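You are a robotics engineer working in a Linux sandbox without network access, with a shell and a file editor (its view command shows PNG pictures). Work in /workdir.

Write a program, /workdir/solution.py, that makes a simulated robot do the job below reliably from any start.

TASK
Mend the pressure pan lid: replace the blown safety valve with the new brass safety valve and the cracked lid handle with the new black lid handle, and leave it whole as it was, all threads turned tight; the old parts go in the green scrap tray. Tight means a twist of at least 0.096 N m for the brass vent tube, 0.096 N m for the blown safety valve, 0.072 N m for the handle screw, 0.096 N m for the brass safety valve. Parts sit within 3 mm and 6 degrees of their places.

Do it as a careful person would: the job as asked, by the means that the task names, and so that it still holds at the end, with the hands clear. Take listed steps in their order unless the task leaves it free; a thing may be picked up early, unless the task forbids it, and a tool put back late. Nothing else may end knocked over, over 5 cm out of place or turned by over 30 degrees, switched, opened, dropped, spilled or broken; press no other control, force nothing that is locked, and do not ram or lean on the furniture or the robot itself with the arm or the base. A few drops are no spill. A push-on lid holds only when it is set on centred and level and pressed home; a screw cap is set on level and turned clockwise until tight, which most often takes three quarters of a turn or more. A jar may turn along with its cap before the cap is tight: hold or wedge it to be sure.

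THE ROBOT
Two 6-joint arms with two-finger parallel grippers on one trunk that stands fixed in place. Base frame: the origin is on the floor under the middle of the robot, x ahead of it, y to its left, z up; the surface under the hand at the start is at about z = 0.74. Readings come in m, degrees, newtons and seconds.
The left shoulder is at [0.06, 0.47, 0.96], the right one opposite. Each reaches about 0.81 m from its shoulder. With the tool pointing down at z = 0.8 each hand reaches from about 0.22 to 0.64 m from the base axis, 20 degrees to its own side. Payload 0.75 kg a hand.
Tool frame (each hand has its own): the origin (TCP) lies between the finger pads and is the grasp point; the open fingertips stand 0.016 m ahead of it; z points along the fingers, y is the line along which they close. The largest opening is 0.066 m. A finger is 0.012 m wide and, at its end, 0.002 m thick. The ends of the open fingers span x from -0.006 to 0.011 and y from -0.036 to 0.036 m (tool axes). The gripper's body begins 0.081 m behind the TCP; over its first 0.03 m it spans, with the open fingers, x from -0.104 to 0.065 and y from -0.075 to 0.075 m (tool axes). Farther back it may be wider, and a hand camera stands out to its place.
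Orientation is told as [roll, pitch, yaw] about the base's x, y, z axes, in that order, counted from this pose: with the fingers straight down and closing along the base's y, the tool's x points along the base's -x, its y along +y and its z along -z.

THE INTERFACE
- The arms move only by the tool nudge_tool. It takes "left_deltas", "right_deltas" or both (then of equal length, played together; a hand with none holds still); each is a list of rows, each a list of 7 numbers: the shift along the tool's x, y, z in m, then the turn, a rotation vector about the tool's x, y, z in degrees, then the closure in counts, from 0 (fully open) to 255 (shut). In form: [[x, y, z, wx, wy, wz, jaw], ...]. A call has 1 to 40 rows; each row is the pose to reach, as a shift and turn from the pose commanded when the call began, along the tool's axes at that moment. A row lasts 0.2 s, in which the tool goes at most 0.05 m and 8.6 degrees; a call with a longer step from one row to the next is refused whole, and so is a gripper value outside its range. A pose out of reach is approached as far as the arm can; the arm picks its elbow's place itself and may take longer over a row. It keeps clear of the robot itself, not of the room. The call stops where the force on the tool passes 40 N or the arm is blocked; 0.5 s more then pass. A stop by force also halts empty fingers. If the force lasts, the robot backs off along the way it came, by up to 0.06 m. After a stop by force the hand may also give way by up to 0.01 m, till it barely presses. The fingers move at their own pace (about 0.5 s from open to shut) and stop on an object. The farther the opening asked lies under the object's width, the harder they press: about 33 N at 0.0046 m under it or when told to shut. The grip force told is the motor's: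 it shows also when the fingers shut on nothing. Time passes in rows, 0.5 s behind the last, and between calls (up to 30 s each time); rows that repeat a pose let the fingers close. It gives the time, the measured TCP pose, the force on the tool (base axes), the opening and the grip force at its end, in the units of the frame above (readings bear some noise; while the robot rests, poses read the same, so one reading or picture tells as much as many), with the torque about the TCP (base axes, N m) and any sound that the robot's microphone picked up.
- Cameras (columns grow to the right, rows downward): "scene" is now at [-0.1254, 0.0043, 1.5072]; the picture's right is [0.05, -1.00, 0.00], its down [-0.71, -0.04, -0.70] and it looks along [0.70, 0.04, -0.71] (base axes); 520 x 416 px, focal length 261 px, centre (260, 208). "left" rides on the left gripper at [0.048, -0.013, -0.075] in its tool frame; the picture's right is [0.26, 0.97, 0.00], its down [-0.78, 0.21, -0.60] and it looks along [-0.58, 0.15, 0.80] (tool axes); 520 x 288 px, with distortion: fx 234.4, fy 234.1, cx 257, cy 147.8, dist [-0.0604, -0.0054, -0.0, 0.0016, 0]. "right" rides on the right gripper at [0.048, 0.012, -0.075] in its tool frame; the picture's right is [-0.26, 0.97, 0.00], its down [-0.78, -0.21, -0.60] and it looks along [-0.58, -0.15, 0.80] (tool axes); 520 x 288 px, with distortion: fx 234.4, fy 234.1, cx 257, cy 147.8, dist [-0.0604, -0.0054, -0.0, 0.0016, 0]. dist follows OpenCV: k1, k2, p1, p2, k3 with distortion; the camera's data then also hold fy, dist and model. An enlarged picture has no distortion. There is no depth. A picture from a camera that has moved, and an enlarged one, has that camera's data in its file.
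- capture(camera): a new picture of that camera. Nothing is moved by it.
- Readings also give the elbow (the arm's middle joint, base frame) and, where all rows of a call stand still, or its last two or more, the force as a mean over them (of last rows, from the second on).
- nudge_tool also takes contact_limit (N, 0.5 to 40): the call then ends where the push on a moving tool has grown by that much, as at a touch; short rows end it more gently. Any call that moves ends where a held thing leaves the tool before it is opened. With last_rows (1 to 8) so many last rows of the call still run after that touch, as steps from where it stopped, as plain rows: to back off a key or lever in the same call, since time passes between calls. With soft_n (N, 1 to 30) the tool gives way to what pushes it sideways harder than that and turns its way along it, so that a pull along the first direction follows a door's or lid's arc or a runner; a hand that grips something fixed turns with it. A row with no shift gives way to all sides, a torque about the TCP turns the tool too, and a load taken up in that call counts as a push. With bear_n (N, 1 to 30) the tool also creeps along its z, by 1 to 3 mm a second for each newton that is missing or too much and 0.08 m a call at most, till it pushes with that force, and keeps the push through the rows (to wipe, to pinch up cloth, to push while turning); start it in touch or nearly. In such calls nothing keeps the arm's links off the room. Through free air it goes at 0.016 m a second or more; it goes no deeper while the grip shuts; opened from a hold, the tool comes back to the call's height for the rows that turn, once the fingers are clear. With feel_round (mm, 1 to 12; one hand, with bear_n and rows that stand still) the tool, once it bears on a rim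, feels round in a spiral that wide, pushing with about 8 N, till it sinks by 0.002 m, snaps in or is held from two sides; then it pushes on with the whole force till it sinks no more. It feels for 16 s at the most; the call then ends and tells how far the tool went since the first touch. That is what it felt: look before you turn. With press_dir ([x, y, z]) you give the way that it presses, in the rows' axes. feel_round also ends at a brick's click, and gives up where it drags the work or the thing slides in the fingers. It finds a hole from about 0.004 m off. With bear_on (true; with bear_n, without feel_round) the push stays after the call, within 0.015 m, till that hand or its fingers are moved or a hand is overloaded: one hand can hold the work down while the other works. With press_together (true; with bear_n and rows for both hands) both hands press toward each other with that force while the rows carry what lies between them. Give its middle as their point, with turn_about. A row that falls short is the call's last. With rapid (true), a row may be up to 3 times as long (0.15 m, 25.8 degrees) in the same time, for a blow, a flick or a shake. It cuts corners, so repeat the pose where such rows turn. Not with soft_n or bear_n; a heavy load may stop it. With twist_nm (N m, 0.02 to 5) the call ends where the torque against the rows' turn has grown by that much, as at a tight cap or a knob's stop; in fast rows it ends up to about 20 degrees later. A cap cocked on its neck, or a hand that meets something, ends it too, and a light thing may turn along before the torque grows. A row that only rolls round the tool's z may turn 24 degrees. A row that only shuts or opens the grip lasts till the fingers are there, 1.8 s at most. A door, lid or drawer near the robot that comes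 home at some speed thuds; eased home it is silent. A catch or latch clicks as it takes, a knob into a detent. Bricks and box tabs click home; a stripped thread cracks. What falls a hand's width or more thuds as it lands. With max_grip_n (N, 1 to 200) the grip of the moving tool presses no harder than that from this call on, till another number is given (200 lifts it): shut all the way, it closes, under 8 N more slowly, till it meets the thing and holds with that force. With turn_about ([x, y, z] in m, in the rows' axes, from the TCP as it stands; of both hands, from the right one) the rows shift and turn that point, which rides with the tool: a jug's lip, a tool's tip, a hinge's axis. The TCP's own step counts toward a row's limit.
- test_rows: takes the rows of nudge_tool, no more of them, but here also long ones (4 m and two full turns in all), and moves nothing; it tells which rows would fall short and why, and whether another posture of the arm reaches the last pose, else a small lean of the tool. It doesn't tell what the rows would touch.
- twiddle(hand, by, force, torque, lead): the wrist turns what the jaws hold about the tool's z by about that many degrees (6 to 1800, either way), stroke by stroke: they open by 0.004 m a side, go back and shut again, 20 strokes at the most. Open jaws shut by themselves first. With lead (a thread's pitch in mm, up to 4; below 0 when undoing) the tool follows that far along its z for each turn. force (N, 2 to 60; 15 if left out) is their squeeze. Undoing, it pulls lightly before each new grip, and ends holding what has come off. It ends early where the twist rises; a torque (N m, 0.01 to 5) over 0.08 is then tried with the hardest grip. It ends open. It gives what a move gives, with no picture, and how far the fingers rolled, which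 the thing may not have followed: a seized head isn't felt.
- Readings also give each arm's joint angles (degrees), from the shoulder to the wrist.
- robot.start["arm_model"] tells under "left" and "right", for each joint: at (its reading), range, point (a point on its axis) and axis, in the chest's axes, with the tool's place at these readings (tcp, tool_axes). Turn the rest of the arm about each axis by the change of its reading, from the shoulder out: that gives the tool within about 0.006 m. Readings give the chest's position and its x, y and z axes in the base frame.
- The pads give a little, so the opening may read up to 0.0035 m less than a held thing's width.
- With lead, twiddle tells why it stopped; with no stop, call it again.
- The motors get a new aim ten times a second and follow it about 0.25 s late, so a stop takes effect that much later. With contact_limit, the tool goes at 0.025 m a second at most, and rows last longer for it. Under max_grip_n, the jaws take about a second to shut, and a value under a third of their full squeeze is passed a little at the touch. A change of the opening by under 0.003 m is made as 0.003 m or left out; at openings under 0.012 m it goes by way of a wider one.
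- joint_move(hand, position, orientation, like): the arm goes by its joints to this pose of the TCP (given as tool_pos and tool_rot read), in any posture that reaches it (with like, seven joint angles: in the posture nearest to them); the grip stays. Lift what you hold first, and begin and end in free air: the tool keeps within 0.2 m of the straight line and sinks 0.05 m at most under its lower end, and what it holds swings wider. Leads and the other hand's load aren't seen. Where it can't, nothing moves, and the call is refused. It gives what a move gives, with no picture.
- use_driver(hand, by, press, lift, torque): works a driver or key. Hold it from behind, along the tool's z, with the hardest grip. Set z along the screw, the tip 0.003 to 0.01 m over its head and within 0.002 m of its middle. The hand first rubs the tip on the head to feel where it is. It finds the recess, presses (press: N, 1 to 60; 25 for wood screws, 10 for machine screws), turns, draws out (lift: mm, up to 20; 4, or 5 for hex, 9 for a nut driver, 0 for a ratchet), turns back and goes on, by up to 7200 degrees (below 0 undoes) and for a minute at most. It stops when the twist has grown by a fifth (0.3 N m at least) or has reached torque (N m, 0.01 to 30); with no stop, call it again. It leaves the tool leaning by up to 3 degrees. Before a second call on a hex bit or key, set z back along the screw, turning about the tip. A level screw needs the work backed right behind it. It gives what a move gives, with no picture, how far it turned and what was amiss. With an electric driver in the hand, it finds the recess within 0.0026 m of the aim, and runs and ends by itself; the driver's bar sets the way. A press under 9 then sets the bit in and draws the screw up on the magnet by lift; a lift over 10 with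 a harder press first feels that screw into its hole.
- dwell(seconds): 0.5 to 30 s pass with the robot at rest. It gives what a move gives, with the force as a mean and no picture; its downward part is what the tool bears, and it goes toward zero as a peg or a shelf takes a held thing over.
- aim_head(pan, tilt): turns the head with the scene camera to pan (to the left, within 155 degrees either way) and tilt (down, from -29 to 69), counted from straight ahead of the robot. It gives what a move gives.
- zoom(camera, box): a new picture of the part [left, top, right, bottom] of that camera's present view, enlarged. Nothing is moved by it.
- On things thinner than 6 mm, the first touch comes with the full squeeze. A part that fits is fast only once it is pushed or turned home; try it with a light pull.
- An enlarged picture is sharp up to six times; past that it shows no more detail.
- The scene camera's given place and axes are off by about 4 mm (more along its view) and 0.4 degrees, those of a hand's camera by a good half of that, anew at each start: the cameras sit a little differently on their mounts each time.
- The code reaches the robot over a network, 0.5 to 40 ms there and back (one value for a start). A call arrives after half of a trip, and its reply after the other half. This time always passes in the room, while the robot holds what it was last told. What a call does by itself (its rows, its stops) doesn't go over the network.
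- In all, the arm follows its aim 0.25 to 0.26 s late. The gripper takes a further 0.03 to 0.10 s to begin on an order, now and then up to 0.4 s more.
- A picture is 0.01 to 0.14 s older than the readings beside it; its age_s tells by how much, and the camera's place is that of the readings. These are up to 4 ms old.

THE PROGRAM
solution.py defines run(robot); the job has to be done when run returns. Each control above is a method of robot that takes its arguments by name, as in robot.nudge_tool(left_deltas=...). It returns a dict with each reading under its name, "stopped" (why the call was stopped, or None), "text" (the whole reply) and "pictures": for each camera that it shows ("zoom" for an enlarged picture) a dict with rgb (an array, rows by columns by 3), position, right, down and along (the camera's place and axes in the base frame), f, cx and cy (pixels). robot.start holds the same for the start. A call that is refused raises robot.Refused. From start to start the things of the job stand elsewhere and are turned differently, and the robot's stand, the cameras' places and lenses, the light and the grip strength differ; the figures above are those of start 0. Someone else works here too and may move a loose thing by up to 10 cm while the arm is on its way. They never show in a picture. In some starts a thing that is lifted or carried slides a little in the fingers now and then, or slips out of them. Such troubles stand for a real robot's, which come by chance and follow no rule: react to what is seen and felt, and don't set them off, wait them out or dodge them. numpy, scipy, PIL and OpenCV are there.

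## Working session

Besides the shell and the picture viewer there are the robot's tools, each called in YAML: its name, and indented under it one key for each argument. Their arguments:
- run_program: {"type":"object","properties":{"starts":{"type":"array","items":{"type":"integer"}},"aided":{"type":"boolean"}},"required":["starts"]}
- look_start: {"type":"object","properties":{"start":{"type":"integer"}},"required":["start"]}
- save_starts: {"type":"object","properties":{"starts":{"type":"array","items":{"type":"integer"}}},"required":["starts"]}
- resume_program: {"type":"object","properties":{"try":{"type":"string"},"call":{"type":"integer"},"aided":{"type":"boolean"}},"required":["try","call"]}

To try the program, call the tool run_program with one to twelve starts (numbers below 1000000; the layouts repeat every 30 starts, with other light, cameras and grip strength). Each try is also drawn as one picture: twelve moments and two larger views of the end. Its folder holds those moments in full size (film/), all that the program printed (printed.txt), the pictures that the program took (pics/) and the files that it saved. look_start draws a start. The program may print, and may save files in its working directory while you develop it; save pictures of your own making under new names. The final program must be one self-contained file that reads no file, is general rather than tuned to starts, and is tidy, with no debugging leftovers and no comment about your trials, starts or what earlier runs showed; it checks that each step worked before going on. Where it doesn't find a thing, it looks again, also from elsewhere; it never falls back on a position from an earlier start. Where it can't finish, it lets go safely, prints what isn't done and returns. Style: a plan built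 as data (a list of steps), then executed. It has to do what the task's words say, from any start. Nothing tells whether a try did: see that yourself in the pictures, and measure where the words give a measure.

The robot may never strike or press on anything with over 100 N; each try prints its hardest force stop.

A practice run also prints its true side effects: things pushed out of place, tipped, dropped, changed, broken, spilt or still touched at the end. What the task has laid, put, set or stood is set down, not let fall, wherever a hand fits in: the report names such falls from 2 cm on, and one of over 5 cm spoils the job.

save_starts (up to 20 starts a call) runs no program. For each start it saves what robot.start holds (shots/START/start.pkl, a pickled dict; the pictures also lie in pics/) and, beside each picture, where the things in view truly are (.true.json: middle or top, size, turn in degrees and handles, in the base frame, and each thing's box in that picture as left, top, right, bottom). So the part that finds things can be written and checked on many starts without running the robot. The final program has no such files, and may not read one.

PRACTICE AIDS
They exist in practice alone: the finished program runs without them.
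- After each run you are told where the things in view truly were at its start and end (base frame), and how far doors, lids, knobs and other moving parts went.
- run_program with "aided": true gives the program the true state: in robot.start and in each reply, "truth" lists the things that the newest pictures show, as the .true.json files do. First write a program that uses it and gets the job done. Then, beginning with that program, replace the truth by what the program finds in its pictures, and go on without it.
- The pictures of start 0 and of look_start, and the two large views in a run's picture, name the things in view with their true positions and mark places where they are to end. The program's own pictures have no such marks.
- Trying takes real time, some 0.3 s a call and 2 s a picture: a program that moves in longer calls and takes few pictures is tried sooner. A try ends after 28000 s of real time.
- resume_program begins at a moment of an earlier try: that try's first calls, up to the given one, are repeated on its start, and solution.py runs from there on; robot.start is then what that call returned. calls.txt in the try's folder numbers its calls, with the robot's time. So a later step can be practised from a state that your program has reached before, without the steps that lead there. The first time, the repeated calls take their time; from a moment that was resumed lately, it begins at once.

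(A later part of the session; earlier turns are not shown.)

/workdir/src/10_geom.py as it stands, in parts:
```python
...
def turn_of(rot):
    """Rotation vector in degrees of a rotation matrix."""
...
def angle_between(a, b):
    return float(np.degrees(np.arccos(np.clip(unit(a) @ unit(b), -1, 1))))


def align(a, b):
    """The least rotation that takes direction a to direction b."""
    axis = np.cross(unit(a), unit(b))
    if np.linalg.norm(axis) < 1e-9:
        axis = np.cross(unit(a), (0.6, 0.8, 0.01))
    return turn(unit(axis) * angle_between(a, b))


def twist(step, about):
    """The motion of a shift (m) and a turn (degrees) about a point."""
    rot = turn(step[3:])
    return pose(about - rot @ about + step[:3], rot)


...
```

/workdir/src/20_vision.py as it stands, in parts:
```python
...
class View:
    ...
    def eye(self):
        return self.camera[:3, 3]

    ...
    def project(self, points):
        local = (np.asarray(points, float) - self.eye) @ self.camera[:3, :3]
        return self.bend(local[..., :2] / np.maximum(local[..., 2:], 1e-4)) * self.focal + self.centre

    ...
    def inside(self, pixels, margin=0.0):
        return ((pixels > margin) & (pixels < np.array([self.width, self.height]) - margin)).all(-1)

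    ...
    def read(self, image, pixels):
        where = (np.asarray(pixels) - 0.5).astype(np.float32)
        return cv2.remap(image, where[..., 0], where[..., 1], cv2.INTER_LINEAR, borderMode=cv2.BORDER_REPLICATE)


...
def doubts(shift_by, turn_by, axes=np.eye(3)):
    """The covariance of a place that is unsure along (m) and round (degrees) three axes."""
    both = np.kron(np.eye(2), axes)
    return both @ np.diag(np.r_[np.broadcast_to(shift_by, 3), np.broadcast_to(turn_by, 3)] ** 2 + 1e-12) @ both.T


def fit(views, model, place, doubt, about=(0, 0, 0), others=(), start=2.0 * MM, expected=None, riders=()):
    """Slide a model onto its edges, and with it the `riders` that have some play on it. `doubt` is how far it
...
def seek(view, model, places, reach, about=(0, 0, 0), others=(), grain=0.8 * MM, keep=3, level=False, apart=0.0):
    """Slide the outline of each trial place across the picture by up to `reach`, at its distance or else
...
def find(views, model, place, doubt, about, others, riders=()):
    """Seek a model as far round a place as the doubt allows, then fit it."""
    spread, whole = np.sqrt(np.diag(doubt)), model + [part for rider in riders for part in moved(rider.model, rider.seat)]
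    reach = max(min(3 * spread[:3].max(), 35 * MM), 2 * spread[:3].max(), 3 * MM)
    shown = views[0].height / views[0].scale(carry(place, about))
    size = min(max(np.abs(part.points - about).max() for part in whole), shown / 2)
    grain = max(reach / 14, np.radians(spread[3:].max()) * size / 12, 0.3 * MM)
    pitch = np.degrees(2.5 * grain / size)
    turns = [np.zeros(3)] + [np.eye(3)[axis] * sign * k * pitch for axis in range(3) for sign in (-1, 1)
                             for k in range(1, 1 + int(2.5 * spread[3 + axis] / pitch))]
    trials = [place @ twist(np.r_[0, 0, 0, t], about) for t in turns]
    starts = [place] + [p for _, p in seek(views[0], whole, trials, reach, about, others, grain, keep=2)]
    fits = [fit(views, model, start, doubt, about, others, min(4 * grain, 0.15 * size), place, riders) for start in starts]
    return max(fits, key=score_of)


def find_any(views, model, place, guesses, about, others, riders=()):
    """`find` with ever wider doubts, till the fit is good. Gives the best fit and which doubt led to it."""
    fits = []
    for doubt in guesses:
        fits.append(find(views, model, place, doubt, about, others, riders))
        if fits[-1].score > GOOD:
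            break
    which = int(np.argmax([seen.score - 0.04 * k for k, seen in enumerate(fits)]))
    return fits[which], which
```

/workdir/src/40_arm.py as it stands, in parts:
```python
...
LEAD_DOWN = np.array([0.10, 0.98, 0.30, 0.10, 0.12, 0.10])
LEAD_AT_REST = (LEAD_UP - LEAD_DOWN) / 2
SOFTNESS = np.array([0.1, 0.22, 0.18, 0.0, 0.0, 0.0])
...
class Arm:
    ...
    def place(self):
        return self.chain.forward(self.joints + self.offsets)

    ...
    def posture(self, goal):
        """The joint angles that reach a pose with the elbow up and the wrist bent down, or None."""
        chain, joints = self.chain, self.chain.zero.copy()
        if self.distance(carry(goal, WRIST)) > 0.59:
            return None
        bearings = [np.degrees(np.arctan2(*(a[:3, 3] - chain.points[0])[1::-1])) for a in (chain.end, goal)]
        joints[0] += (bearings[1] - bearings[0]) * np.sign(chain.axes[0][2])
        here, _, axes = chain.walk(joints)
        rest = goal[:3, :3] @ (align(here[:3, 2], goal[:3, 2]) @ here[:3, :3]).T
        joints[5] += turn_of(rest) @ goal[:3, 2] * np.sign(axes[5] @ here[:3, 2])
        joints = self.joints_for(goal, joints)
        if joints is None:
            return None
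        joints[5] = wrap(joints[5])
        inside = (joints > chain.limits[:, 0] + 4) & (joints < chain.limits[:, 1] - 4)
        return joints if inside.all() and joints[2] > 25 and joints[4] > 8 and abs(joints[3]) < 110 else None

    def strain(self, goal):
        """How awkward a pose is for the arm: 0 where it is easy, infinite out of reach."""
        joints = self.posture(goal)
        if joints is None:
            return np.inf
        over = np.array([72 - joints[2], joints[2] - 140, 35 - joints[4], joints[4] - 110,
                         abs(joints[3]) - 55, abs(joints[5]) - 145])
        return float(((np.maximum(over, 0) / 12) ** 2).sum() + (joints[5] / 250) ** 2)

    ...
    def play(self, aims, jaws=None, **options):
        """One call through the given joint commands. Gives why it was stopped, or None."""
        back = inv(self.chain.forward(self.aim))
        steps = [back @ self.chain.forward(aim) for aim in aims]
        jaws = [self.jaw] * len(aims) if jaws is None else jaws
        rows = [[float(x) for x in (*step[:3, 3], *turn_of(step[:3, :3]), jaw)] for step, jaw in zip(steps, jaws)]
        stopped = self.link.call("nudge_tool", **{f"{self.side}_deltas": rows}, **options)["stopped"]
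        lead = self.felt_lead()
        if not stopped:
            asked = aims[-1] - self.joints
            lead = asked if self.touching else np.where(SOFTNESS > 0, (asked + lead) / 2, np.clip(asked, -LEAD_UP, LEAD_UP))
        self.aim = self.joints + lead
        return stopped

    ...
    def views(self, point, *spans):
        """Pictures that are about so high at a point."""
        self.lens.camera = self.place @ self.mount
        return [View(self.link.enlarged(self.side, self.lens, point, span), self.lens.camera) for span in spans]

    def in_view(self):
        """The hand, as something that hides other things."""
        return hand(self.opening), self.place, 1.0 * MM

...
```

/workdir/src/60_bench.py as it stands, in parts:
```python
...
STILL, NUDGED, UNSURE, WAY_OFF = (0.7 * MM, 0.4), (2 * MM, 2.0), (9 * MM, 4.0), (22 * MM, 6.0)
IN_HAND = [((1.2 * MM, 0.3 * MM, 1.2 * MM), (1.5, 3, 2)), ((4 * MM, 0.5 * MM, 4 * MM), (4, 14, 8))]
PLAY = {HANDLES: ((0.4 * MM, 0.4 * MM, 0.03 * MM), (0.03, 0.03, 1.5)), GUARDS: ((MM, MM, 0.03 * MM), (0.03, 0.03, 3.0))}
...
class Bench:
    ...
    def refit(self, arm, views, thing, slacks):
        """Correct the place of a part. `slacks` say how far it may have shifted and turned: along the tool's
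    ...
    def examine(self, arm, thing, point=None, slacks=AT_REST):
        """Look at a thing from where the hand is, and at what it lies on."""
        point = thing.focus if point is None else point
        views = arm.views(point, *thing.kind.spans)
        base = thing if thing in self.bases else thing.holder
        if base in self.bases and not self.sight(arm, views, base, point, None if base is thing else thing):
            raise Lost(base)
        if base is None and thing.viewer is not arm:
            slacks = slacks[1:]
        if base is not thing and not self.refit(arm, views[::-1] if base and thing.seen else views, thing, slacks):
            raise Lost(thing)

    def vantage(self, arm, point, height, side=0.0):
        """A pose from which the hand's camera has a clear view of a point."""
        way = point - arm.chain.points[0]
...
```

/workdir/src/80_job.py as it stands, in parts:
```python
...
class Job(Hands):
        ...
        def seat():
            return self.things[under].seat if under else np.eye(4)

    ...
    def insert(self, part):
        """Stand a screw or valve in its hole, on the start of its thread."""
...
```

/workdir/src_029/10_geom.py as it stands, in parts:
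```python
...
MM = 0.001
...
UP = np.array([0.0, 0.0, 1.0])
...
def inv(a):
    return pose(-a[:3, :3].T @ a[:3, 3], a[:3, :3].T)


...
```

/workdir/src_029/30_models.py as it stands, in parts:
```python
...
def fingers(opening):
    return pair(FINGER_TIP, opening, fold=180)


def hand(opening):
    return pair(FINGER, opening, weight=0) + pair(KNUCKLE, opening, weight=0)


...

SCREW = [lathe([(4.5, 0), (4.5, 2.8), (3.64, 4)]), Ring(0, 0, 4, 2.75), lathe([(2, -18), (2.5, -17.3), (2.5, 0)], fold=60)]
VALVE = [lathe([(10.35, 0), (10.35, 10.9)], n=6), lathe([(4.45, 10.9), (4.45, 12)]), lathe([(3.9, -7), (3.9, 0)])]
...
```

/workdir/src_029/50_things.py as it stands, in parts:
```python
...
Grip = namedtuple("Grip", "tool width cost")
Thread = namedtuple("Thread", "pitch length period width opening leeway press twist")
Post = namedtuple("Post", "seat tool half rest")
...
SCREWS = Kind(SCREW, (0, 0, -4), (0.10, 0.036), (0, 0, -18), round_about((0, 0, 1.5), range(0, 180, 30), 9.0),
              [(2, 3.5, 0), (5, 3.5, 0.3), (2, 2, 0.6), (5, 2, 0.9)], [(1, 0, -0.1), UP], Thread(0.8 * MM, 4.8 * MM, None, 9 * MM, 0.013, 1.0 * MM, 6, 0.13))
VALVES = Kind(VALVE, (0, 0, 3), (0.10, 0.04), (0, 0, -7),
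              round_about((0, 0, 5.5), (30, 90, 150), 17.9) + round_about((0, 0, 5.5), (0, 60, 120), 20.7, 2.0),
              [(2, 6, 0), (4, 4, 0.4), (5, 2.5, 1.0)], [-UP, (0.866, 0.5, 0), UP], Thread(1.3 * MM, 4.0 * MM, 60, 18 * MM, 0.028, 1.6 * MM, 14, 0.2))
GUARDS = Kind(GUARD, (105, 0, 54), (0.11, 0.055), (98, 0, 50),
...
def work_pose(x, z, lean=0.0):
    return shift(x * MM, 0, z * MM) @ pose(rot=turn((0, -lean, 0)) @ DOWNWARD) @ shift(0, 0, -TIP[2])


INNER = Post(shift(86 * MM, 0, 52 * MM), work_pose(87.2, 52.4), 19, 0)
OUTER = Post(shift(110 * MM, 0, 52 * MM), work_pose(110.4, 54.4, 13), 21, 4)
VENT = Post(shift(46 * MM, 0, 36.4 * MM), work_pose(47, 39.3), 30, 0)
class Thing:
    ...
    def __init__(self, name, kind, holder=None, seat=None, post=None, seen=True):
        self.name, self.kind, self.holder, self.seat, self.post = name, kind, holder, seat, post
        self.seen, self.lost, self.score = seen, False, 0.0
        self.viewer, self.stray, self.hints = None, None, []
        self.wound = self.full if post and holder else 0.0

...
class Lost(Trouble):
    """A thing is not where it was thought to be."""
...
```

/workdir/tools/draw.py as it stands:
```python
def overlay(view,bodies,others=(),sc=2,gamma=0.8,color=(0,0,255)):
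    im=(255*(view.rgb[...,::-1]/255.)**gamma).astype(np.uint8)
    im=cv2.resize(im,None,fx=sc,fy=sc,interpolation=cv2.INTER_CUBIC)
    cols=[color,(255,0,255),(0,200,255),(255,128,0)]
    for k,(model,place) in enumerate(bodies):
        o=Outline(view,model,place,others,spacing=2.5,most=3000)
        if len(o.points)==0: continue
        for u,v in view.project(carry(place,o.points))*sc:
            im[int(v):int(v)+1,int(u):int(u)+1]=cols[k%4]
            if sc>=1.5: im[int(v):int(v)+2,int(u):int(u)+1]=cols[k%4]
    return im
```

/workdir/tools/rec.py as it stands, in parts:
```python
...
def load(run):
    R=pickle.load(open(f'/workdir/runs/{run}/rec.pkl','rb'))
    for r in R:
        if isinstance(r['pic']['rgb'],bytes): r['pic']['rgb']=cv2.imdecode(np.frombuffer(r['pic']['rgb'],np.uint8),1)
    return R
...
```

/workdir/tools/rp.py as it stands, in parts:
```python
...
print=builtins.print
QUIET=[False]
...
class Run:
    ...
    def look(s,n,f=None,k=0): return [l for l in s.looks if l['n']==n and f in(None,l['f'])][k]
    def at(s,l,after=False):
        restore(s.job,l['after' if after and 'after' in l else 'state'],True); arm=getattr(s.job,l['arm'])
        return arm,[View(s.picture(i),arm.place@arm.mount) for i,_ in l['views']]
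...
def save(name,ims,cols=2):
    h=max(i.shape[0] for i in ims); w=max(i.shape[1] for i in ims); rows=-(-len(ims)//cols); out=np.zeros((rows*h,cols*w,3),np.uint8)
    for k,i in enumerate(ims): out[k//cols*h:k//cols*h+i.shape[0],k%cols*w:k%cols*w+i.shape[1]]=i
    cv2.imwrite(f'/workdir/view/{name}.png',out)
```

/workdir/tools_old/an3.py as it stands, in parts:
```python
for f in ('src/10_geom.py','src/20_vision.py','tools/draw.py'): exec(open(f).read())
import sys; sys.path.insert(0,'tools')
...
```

```bash
cd /workdir && python3 - <<'E'
import sys; sys.path.insert(0,'/workdir/tools')
from rp import *
ims=[]
for run,ns in (('029_start3',(1030,1145,1157,1324)),('029_start7',(1243,1256,1425)),('029_start5',(1209,))):
    R=Run(run)
    for n in ns:
        l=R.look(n,'refit'); arm,views=R.at(l,True); v=views[0]; t=R.job.things[l['thing']]
        c=(v.project(t.focus)*1.3).astype(int)
        for im in (cv2.resize((255*(v.rgb[...,::-1]/255.)**0.7).astype(np.uint8),None,fx=1.3,fy=1.3),overlay(v,[(t.kind.model,t.place),(fingers(arm.opening),arm.place)],[arm.in_view()],1.3)):
            ims.append(cv2.getRectSubPix(im,(300,330),(float(c[0]),float(c[1]))))
        print(n,len(views),t.seat[:3,3]*1e3,turn_of(align(-UP,t.seat[:3,2])),round(l['score'],2))
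save('inhand',ims,4)
E
```

```text
1030 1 [ 3.7  0.2 12.3] [ 1.1 -5.4  0. ] 0.82
1145 1 [ 5.1 -0.1 12.3] [-1.3 -7.7  0. ] 0.6
1157 2 [-2.7 -1.1 -0. ] [ 58.4 170.3   0. ] 0.87
1324 2 [-3.3  1.3 -0.1] [ 59.2 169.9   0. ] 0.88
1243 1 [ 4.9 -0.  13.6] [-0.3  0.9  0. ] 0.54
1256 2 [-1.   0.1  0. ] [ 81.4 160.5   0. ] 0.86
1425 1 [ 1.8 -0.  12.7] [-0.5 -0.3  0. ] 0.74
1209 2 [-0.5  1.4  0. ] [155.5 -90.7   0. ] 0.77
```

View /workdir/view/inhand.png

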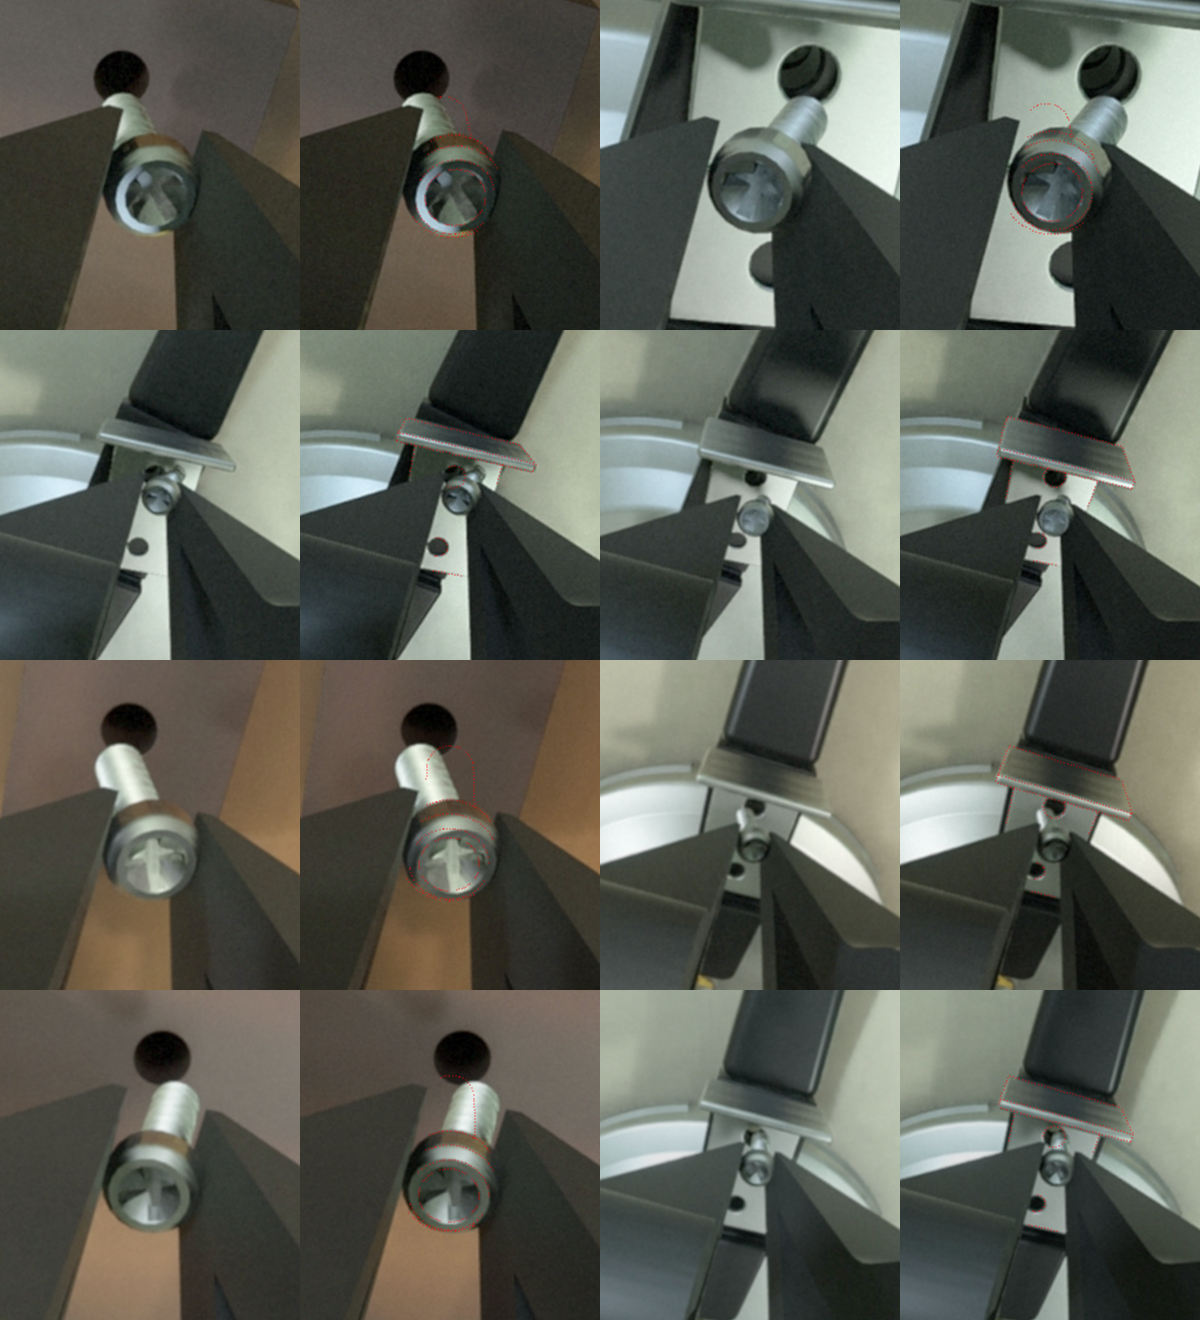

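```bash
cd /workdir && cat > /tmp/w/inhand2.py <<'E'
import sys; sys.path.insert(0,'/workdir/tools')
from rp import *
import rp; rp.QUIET[0]=True
DS=pickle.load(open('/tmp/w/inhand.pkl','rb'))
W=float(sys.argv[1]); SCREW[2].weight=W
opts={'a':[((2*MM,0.5*MM,2*MM),(8,8,2))],'b':[((1.5*MM,0.4*MM,1.5*MM),(8,5,2))]}
res={k:[] for k in opts}
for run in sorted({d[0] for d in DS}):
    R=Run(run)
    for d in DS:
        if d[0]!=run: continue
        l=[l for l in R.looks if l['n']==d[1] and l['f']=='refit' and 'screw' in l['thing']][0]
        for k,sl in opts.items():
            arm,views=R.at(l); t=R.job.things[l['thing']]
            R.job.refit(arm,views,t,sl); res[k].append((d[2],angle_between(t.place[:3,2],UP),t.score,int(run.split('start')[1]),d[1]))
for k,r in res.items():
    r=np.array(r); e=r[:,1]-r[:,0]; print(W,k,np.percentile(abs(e),[50,80,90,95,100]),'score',np.round(100*np.percentile(r[:,2],[0,5,50])),' '.join('%d#%d:%d/%d'%(x[3],x[4],x[0],x[1]) for x in r[abs(e)>3.5]))
E
(python3 /tmp/w/inhand2.py 1 & python3 /tmp/w/inhand2.py 2; wait)
```

```text
1.0 a [ 0.5  1.6  5.5  9.8 18.3] score [61. 70. 88.] 3#1043:6/0 3#1145:19/5 3#1150:16/4 3#1157:17/1 3#1172:15/4 3#1187:15/3 3#1201:13/3 3#1216:12/2 3#1232:11/2 3#1247:10/4 3#1261:11/5 3#1272:10/5 3#1287:14/10 3#1302:15/2 3#1310:18/10 3#1324:20/11 3#1336:19/10 3#1346:19/0 7#1268:10/4 7#1425:8/3
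1.0 b [ 0.5  1.6  7.3 12.5 18.8] score [55. 66. 87.] 3#1036:7/2 3#1043:6/0 3#1145:19/5 3#1150:16/1 3#1157:17/1 3#1172:15/3 3#1187:15/3 3#1201:13/3 3#1216:12/2 3#1232:11/2 3#1247:10/2 3#1261:11/3 3#1272:10/3 3#1287:14/2 3#1302:15/2 3#1310:18/2 3#1324:20/1 3#1336:19/1 3#1346:19/0 7#1248:10/6 7#1425:8/2
2.0 a [ 0.5  1.6  5.1  8.4 18.5] score [62. 69. 88.] 3#1043:6/1 3#1145:19/10 3#1150:16/5 3#1157:17/1 3#1172:15/6 3#1187:15/2 3#1201:13/7 3#1216:12/2 3#1232:11/3 3#1247:10/2 3#1310:18/11 3#1324:20/9 3#1336:19/10 3#1346:19/0 7#1248:10/5 7#1268:10/4 7#1425:8/2 9#399:0/4
2.0 b [ 0.5  1.6  6.2  8.1 18.7] score [58. 68. 88.] 3#1043:6/1 3#1145:19/5 3#1150:16/3 3#1157:17/1 3#1172:15/7 3#1187:15/4 3#1201:13/4 3#1216:12/5 3#1232:11/2 3#1247:10/2 3#1272:10/3 3#1302:15/7 3#1310:18/11 3#1324:20/9 3#1336:19/1 3#1346:19/0 7#1248:10/6 7#1425:8/2 9#399:0/4
```

```bash
cd /workdir && python3 - <<'E'
p='src/20_vision.py'; s=open(p).read()
old=s[s.index("    turns = [np.zeros(3)] + [np.eye(3)[axis]"):s.index("    starts = [place] + [p for _, p in seek(views[0], whole")]
new='''    turns = np.array(list(product(*(range(-steps, steps + 1) for steps in (2.5 * spread[3:] / pitch).astype(int)))))
    turns = turns if len(turns) < 150 else turns[np.count_nonzero(turns, axis=1) < 2]
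    trials = [place @ twist(np.r_[0, 0, 0, pitch * steps], about) for steps in turns]
'''
s=s.replace(old,new); open(p,'w').write(s)
E
sed -i "s/opts={.*/opts={'a':[((2*MM,0.5*MM,2*MM),(9,9,1))]}/" /tmp/w/inhand2.py; time (python3 /tmp/w/inhand2.py 1 & python3 /tmp/w/inhand2.py 2; wait)
```

```text
1.0 a [ 0.5  1.6  5.1  9.  18.6] score [62. 70. 88.] 3#1043:6/1 3#1145:19/8 3#1150:16/4 3#1157:17/1 3#1172:15/6 3#1187:15/4 3#1201:13/3 3#1216:12/3 3#1232:11/3 3#1247:10/6 3#1261:11/5 3#1272:10/5 3#1287:14/5 3#1302:15/1 3#1310:18/10 3#1324:20/10 3#1336:19/10 3#1346:19/0 7#1248:10/6 7#1425:8/3
2.0 a [ 0.6  1.5  2.8  7.3 18.1] score [60. 70. 88.] 3#1145:19/10 3#1150:16/4 3#1157:17/1 3#1172:15/6 3#1187:15/6 3#1201:13/6 3#1216:12/2 3#1247:10/2 3#1302:15/8 3#1324:20/16 3#1336:19/12 3#1346:19/0 7#1425:8/2 9#399:0/4
real	1m30.039s
user	2m56.074s
sys	0m0.651s
```

```bash
cd /workdir && cat > /tmp/w/ih3.py <<'E'
import sys; sys.path.insert(0,'/workdir/tools')
from rp import *
import rp; rp.QUIET[0]=True
SCREW[2].weight=2
ims=[]
for run,ns in (('029_start3',(1145,1150,1157,1201,1247,1346)),('029_start7',(1425,)),('029_start9',(399,))):
    R=Run(run)
    for n in ns:
        l=[l for l in R.looks if l['n']==n and l['f']=='refit' and 'screw' in l['thing']][0]; arm,views=R.at(l); v=views[0]; t=R.job.things[l['thing']]
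        R.job.refit(arm,views,t,[((2*MM,0.5*MM,2*MM),(9,9,1))])
        c=(v.project(t.focus)*1.3).astype(int)
        for im in (cv2.resize((255*(v.rgb[...,::-1]/255.)**0.7).astype(np.uint8),None,fx=1.3,fy=1.3),overlay(v,[(t.kind.model,t.place),(fingers(arm.opening),arm.place)],[arm.in_view()],1.3)):
            ims.append(cv2.getRectSubPix(im,(300,250),(float(c[0]),float(c[1]))))
        print(n,len(views),t.seat[:3,3]*1e3,turn_of(align(-UP,t.seat[:3,2])),round(t.score,2),arm.opening)
save('inhand',ims,4)
E
python3 /tmp/w/ih3.py
```

```text
1145 1 [ 4.6  0.1 12.4] [ -5.  -13.9   0. ] 0.68 0.0082
1150 1 [ 4.7  0.1 12.4] [ -3.4 -11.6   0. ] 0.62 0.0082
1157 2 [ 5.6 -0.2 11.6] [-1.7 -6.2  0. ] 0.73 0.008
1201 2 [ 6.7 -0.   9.9] [-8.8 -1.4  0. ] 0.77 0.008
1247 2 [ 6.5 -0.3 10.3] [-1.6  0.4  0. ] 0.77 0.008
1346 2 [ 6.8 -0.2  9.9] [-0.5  4.3  0. ] 0.6 0.0079
1425 1 [ 2.4 -0.1 11.6] [-1.6 -0.4  0. ] 0.75 0.0077
399 1 [ 1.7  0.1 16.9] [ 4.2 -0.9  0. ] 0.73 0.0078
```

View /workdir/view/inhand.png

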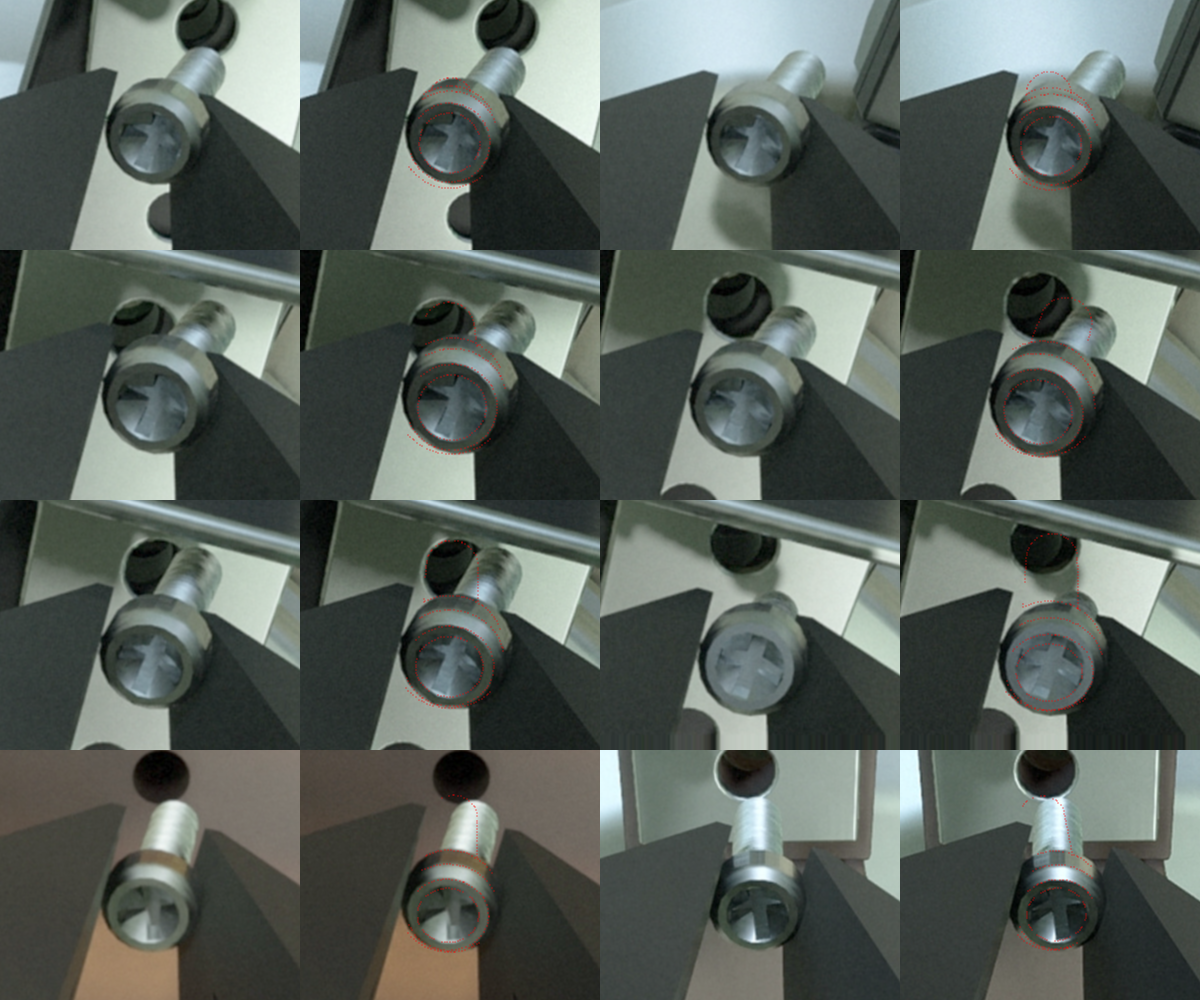

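```bash
cd /workdir && cat > /tmp/w/ih4.py <<'E'
import sys; sys.path.insert(0,'/workdir/tools')
from rp import *
import rp; rp.QUIET[0]=True
SCREW[2].weight=2
for run,ns in (('029_start3',(1145,1157,1201,1247)),('029_start7',(1425,))):
    R=Run(run)
    for n in ns:
      for margin in (1.0,0.2):
        l=[l for l in R.looks if l['n']==n and l['f']=='refit' and 'screw' in l['thing']][0]; arm,views=R.at(l); v=views[0]; t=R.job.things[l['thing']]
        others=[(hand(arm.opening),arm.place,margin*MM)]; about=t.kind.focus; tl=lambda p:'%d,%d'%tuple(turn_of(align(-UP,(inv(arm.place)@p)[:3,2]))[:2])
        trials=[t.place@twist(np.r_[0,0,0,a,b,0],about) for a in range(-24,25,4) for b in range(-24,25,4)]
        f=seek(v,SCREW,trials,5*MM,about,others,0.4*MM,keep=4)
        dd=doubts((2*MM,0.5*MM,2*MM),(9,9,1),t.place[:3,:3].T@arm.place[:3,:3])
        print(n,margin,' | '.join('%.2f %s -> %s'%(s,tl(p),' '.join('%.2f %s'%(x.score,tl(x.place)) for x in [fit(views,SCREW,p,dd,about,others,st*MM,t.place) for st in(1.7,0.7)])) for s,p in f))
E
python3 /tmp/w/ih4.py
```

```text
1145 1.0 0.28 0,-16 -> 0.70 -4,-14 0.62 -1,-13 | 0.27 0,-24 -> 0.55 -4,-7 0.54 -3,-7 | 0.27 3,-16 -> 0.61 -2,-13 0.59 -3,-8 | 0.27 -4,-24 -> 0.55 -4,-6 0.59 -4,-6
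1145 0.2 0.27 0,-16 -> 0.67 -5,-13 0.70 -3,-15 | 0.26 -16,0 -> 0.51 -7,-2 0.64 -19,1 | 0.25 0,-20 -> 0.50 -3,-5 0.48 0,-16 | 0.25 -4,-16 -> 0.65 -5,-14 0.65 -5,-14
1157 1.0 0.30 2,-27 -> 0.68 -5,-6 0.61 2,-14 | 0.30 -5,-15 -> 0.70 -3,-15 0.78 -3,-17 | 0.29 6,-19 -> 0.75 -1,-6 0.69 -4,-4 | 0.29 -5,-7 -> 0.68 -5,-8 0.67 -5,-7
1157 0.2 0.29 2,-23 -> 0.67 -6,-7 0.61 0,-18 | 0.28 -5,-15 -> 0.75 -3,-17 0.74 -3,-15 | 0.28 -21,0 -> 0.56 -11,-3 0.64 -21,3 | 0.27 -5,-7 -> 0.64 -5,-6 0.68 -6,-7
1201 1.0 0.31 -14,-3 -> 0.62 -11,0 0.78 -10,-1 | 0.30 -18,-2 -> 0.56 -10,-5 0.67 -17,-1 | 0.29 -18,1 -> 0.62 -20,0 0.59 -19,1 | 0.28 -14,0 -> 0.62 -10,-6 0.88 -15,-1
1201 0.2 0.29 -14,0 -> 0.71 -9,-4 0.89 -15,-1 | 0.28 -14,-3 -> 0.69 -17,-1 0.90 -15,-1 | 0.28 -18,-2 -> 0.63 -17,-3 0.66 -18,-1 | 0.28 -18,1 -> 0.65 -18,-1 0.61 -19,1
1247 1.0 0.29 -11,3 -> 0.77 -15,2 0.92 -13,1 | 0.28 -11,0 -> 0.78 -14,2 0.92 -13,1 | 0.27 -15,3 -> 0.86 -13,2 0.92 -13,1 | 0.26 -15,0 -> 0.76 -15,2 0.91 -13,1
1247 0.2 0.28 -11,3 -> 0.92 -13,1 0.91 -13,1 | 0.26 -11,0 -> 0.91 -13,2 0.91 -13,1 | 0.25 -15,3 -> 0.88 -13,1 0.91 -13,1 | 0.25 -15,7 -> 0.76 -14,2 0.88 -13,3
1425 1.0 0.31 -8,0 -> 0.70 -9,0 0.92 -7,0 | 0.28 -11,-19 -> 0.80 -1,-2 0.81 -1,-2 | 0.28 2,20 -> 0.55 -1,16 0.61 2,20 | 0.27 -5,1 -> 0.73 -9,0 0.93 -7,0
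1425 0.2 0.30 -8,0 -> 0.67 -9,0 0.88 -7,0 | 0.28 -11,-19 -> 0.66 -1,-2 0.71 -1,-2 | 0.27 -5,1 -> 0.90 -7,0 0.89 -7,0 | 0.26 -10,3 -> 0.70 -9,0 0.68 -9,0
```

```bash
cd /workdir && cat > /tmp/w/ih5.py <<'E'
import sys; sys.path.insert(0,'/workdir/tools')
from rp import *
import rp; rp.QUIET[0]=True
DS=pickle.load(open('/tmp/w/inhand.pkl','rb'))
SCREW[2].weight=float(sys.argv[1]); out=[]
for run in sorted({d[0] for d in DS}):
    R=Run(run)
    for k,d in enumerate(DS):
        if d[0]!=run or (abs(d[2]-d[3])<3 and k%3): continue
        l=[l for l in R.looks if l['n']==d[1] and l['f']=='refit' and 'screw' in l['thing']][0]
        arm,views=R.at(l); v=views[0]; t=R.job.things[l['thing']]
        others=[(hand(arm.opening),arm.place,0.4*MM)]; about=t.kind.focus
        trials=[t.place@twist(np.r_[0,0,0,a,b,0],about) for a in range(-20,21,4) for b in range(-20,21,4)]
        f=seek(v,SCREW,trials,5*MM,about,others,0.4*MM,keep=8)
        dd=doubts((2*MM,0.5*MM,2*MM),(9,9,1),t.place[:3,:3].T@arm.place[:3,:3])
        fs=[fit(views,SCREW,p,dd,about,others,st*MM,t.place) for p,st in [(t.place,1.7)]+[(p,0.7) for _,p in f]]
        out.append((d,[(x.score,x.count,angle_between(x.place[:3,2],UP)) for x in fs]))
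for keep in (2,4,8):
  for c in (0,0.15,0.3):
    e=np.array([max(fs[:keep+1],key=lambda x:x[0]+c*np.log(x[1]+1))[2]-d[2] for d,fs in out])
    print(sys.argv[1],keep,c,len(e),(abs(e)>2.5).sum(),(abs(e)>5).sum(),[ (d[1]) for (d,_),x in zip(out,e) if abs(x)>5] if keep==8 else '')
E
(python3 /tmp/w/ih5.py 1 > /tmp/w/o1 & python3 /tmp/w/ih5.py 2 > /tmp/w/o2; wait); cat /tmp/w/o1 /tmp/w/o2
```

```text
1 2 0 70 11 7 
1 2 0.15 70 11 7 
1 2 0.3 70 11 7 
1 4 0 70 9 7 
1 4 0.15 70 10 7 
1 4 0.3 70 10 7 
1 8 0 70 8 7 [1145, 1150, 1157, 1172, 1187, 1201, 1216]
1 8 0.15 70 9 7 [1145, 1150, 1157, 1172, 1187, 1201, 1216]
1 8 0.3 70 10 8 [1145, 1150, 1157, 1172, 1187, 1201, 1216, 1287]
2 2 0 70 5 3 
2 2 0.15 70 5 5 
2 2 0.3 70 5 5 
2 4 0 70 5 4 
2 4 0.15 70 5 4 
2 4 0.3 70 6 5 
2 8 0 70 5 4 [1145, 1150, 1157, 1172]
2 8 0.15 70 5 4 [1145, 1150, 1157, 1172]
2 8 0.3 70 5 4 [1145, 1150, 1157, 1172]
```

```bash
cd /workdir && python3 - <<'E'
def edit(p,*pairs):
    s=open(p).read()
    for a,b in pairs:
        assert s.count(a)==1,(p,a,s.count(a))
        s=s.replace(a,b)
    open(p,'w').write(s)
def cut(p,a,b,new):
    s=open(p).read(); i=s.index(a); j=s.index(b,i) if b else len(s); open(p,'w').write(s[:i]+new+s[j:])
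cut('src/20_vision.py',"    starts = [place] + [p for _, p in seek(views[0], whole","\n\ndef find_any",
'''    peaks = [start for _, start in seek(views[0], whole, trials, reach, about, others, grain, keep=2)]
    starts = [(start, 4 * grain) for start in [place] + peaks[:1]] + [(start, 1.7 * grain) for start in peaks]
    return max((fit(views, model, start, doubt, about, others, min(off, 0.15 * size), place, riders) for start, off in starts),
               key=score_of)
''')
edit('src/30_models.py',("(2.5, 0)], fold=60)]","(2.5, 0)], fold=60, weight=2)]\nSLOT = MM * np.array([[[(r, side * y, 1.15 * r - 3.15) for r in np.linspace(0.9, 2.45, 6)] for side in (-1, 1)] for y in (0.54, 0.78)])"))
edit('src/40_arm.py',
 ("return hand(self.opening), self.place, 1.0 * MM","return hand(self.opening), self.place, 0.5 * MM"),
 ("return joints if inside.all() and joints[2] > 25 and","return joints if inside.all() and joints[0] < 70 and joints[2] > 25 and"),
 ("over = np.array([72 - joints[2],","over = np.array([3 * (joints[0] - 64), 72 - joints[2],"),
 ("        self.aim = self.joints + lead\n        return stopped","        self.aim = self.joints + np.clip(lead, -MOST_LEAD, MOST_LEAD)\n        return stopped"),
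 ("LEAD_AT_REST = ","MOST_LEAD = np.array([1.0, 2.5, 1.5, 0.6, 0.6, 0.6])\nLEAD_AT_REST = "),
)
edit('src/50_things.py',
 ('"pitch length period width opening leeway press twist"','"pitch length period width opening leeway press"'),
 ("[(2, 3.5, 0), (5, 3.5, 0.3), (2, 2, 0.6), (5, 2, 0.9)], [(1, 0, -0.1), UP], Thread(0.8 * MM, 4.8 * MM, None, 9 * MM, 0.013, 1.0 * MM, 6, 0.13))",
  "[(2.8, 4, 0), (5, 3.5, 0.8), (2.8, 2.2, 0.8), (5, 2, 1.4)], [(1, 0, -0.1), UP],\n              Thread(0.8 * MM, 4.8 * MM, None, 9 * MM, 0.013, 1.2 * MM, 6))"),
 ("0.028, 1.6 * MM, 14, 0.2))","0.028, 1.6 * MM, 14))"),
 ("work_pose(110.4, 54.4, 13), 21, 4)","work_pose(110.2, 53.6, 8), 19, 4)"),
 ("self.viewer, self.stray, self.hints = None, None, []","self.viewer, self.stray, self.slots, self.hints = None, None, None, []"),
)
edit('src/60_bench.py',
 ("IN_HAND = [((1.2 * MM, 0.3 * MM, 1.2 * MM), (1.5, 3, 2)), ((4 * MM, 0.5 * MM, 4 * MM), (4, 14, 8))]",
  "IN_HAND = [((1.2 * MM, 0.3 * MM, 1.2 * MM), (1.5, 3, 2)), ((4 * MM, 0.5 * MM, 4 * MM), (4, 14, 8)),\n           ((9 * MM, 1 * MM, 9 * MM), (6, 32, 10))]\nBY_ITS_HEAD = [((2 * MM, 0.5 * MM, 2 * MM), (8, 8, 1)), IN_HAND[-1]]"),
 ("            raise Lost(thing)\n\n    def vantage","            raise Lost(thing)\n        return views\n\n    def vantage"),
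)
E
grep -n "def examine" -A14 src/60_bench.py
```

```text
108:    def examine(self, arm, thing, point=None, slacks=AT_REST):
109-        """Look at a thing from where the hand is, and at what it lies on."""
110-        point = thing.focus if point is None else point
111-        views = arm.views(point, *thing.kind.spans)
112-        base = thing if thing in self.bases else thing.holder
113-        if base in self.bases and not self.sight(arm, views, base, point, None if base is thing else thing):
114-            raise Lost(base)
115-        if base is None and thing.viewer is not arm:
116-            slacks = slacks[1:]
117-        if base is not thing and not self.refit(arm, views[::-1] if base and thing.seen else views, thing, slacks):
118-            raise Lost(thing)
119-        return views
120-
121-    def vantage(self, arm, point, height, side=0.0):
122-        """A pose from which the hand's camera has a clear view of a point."""
```

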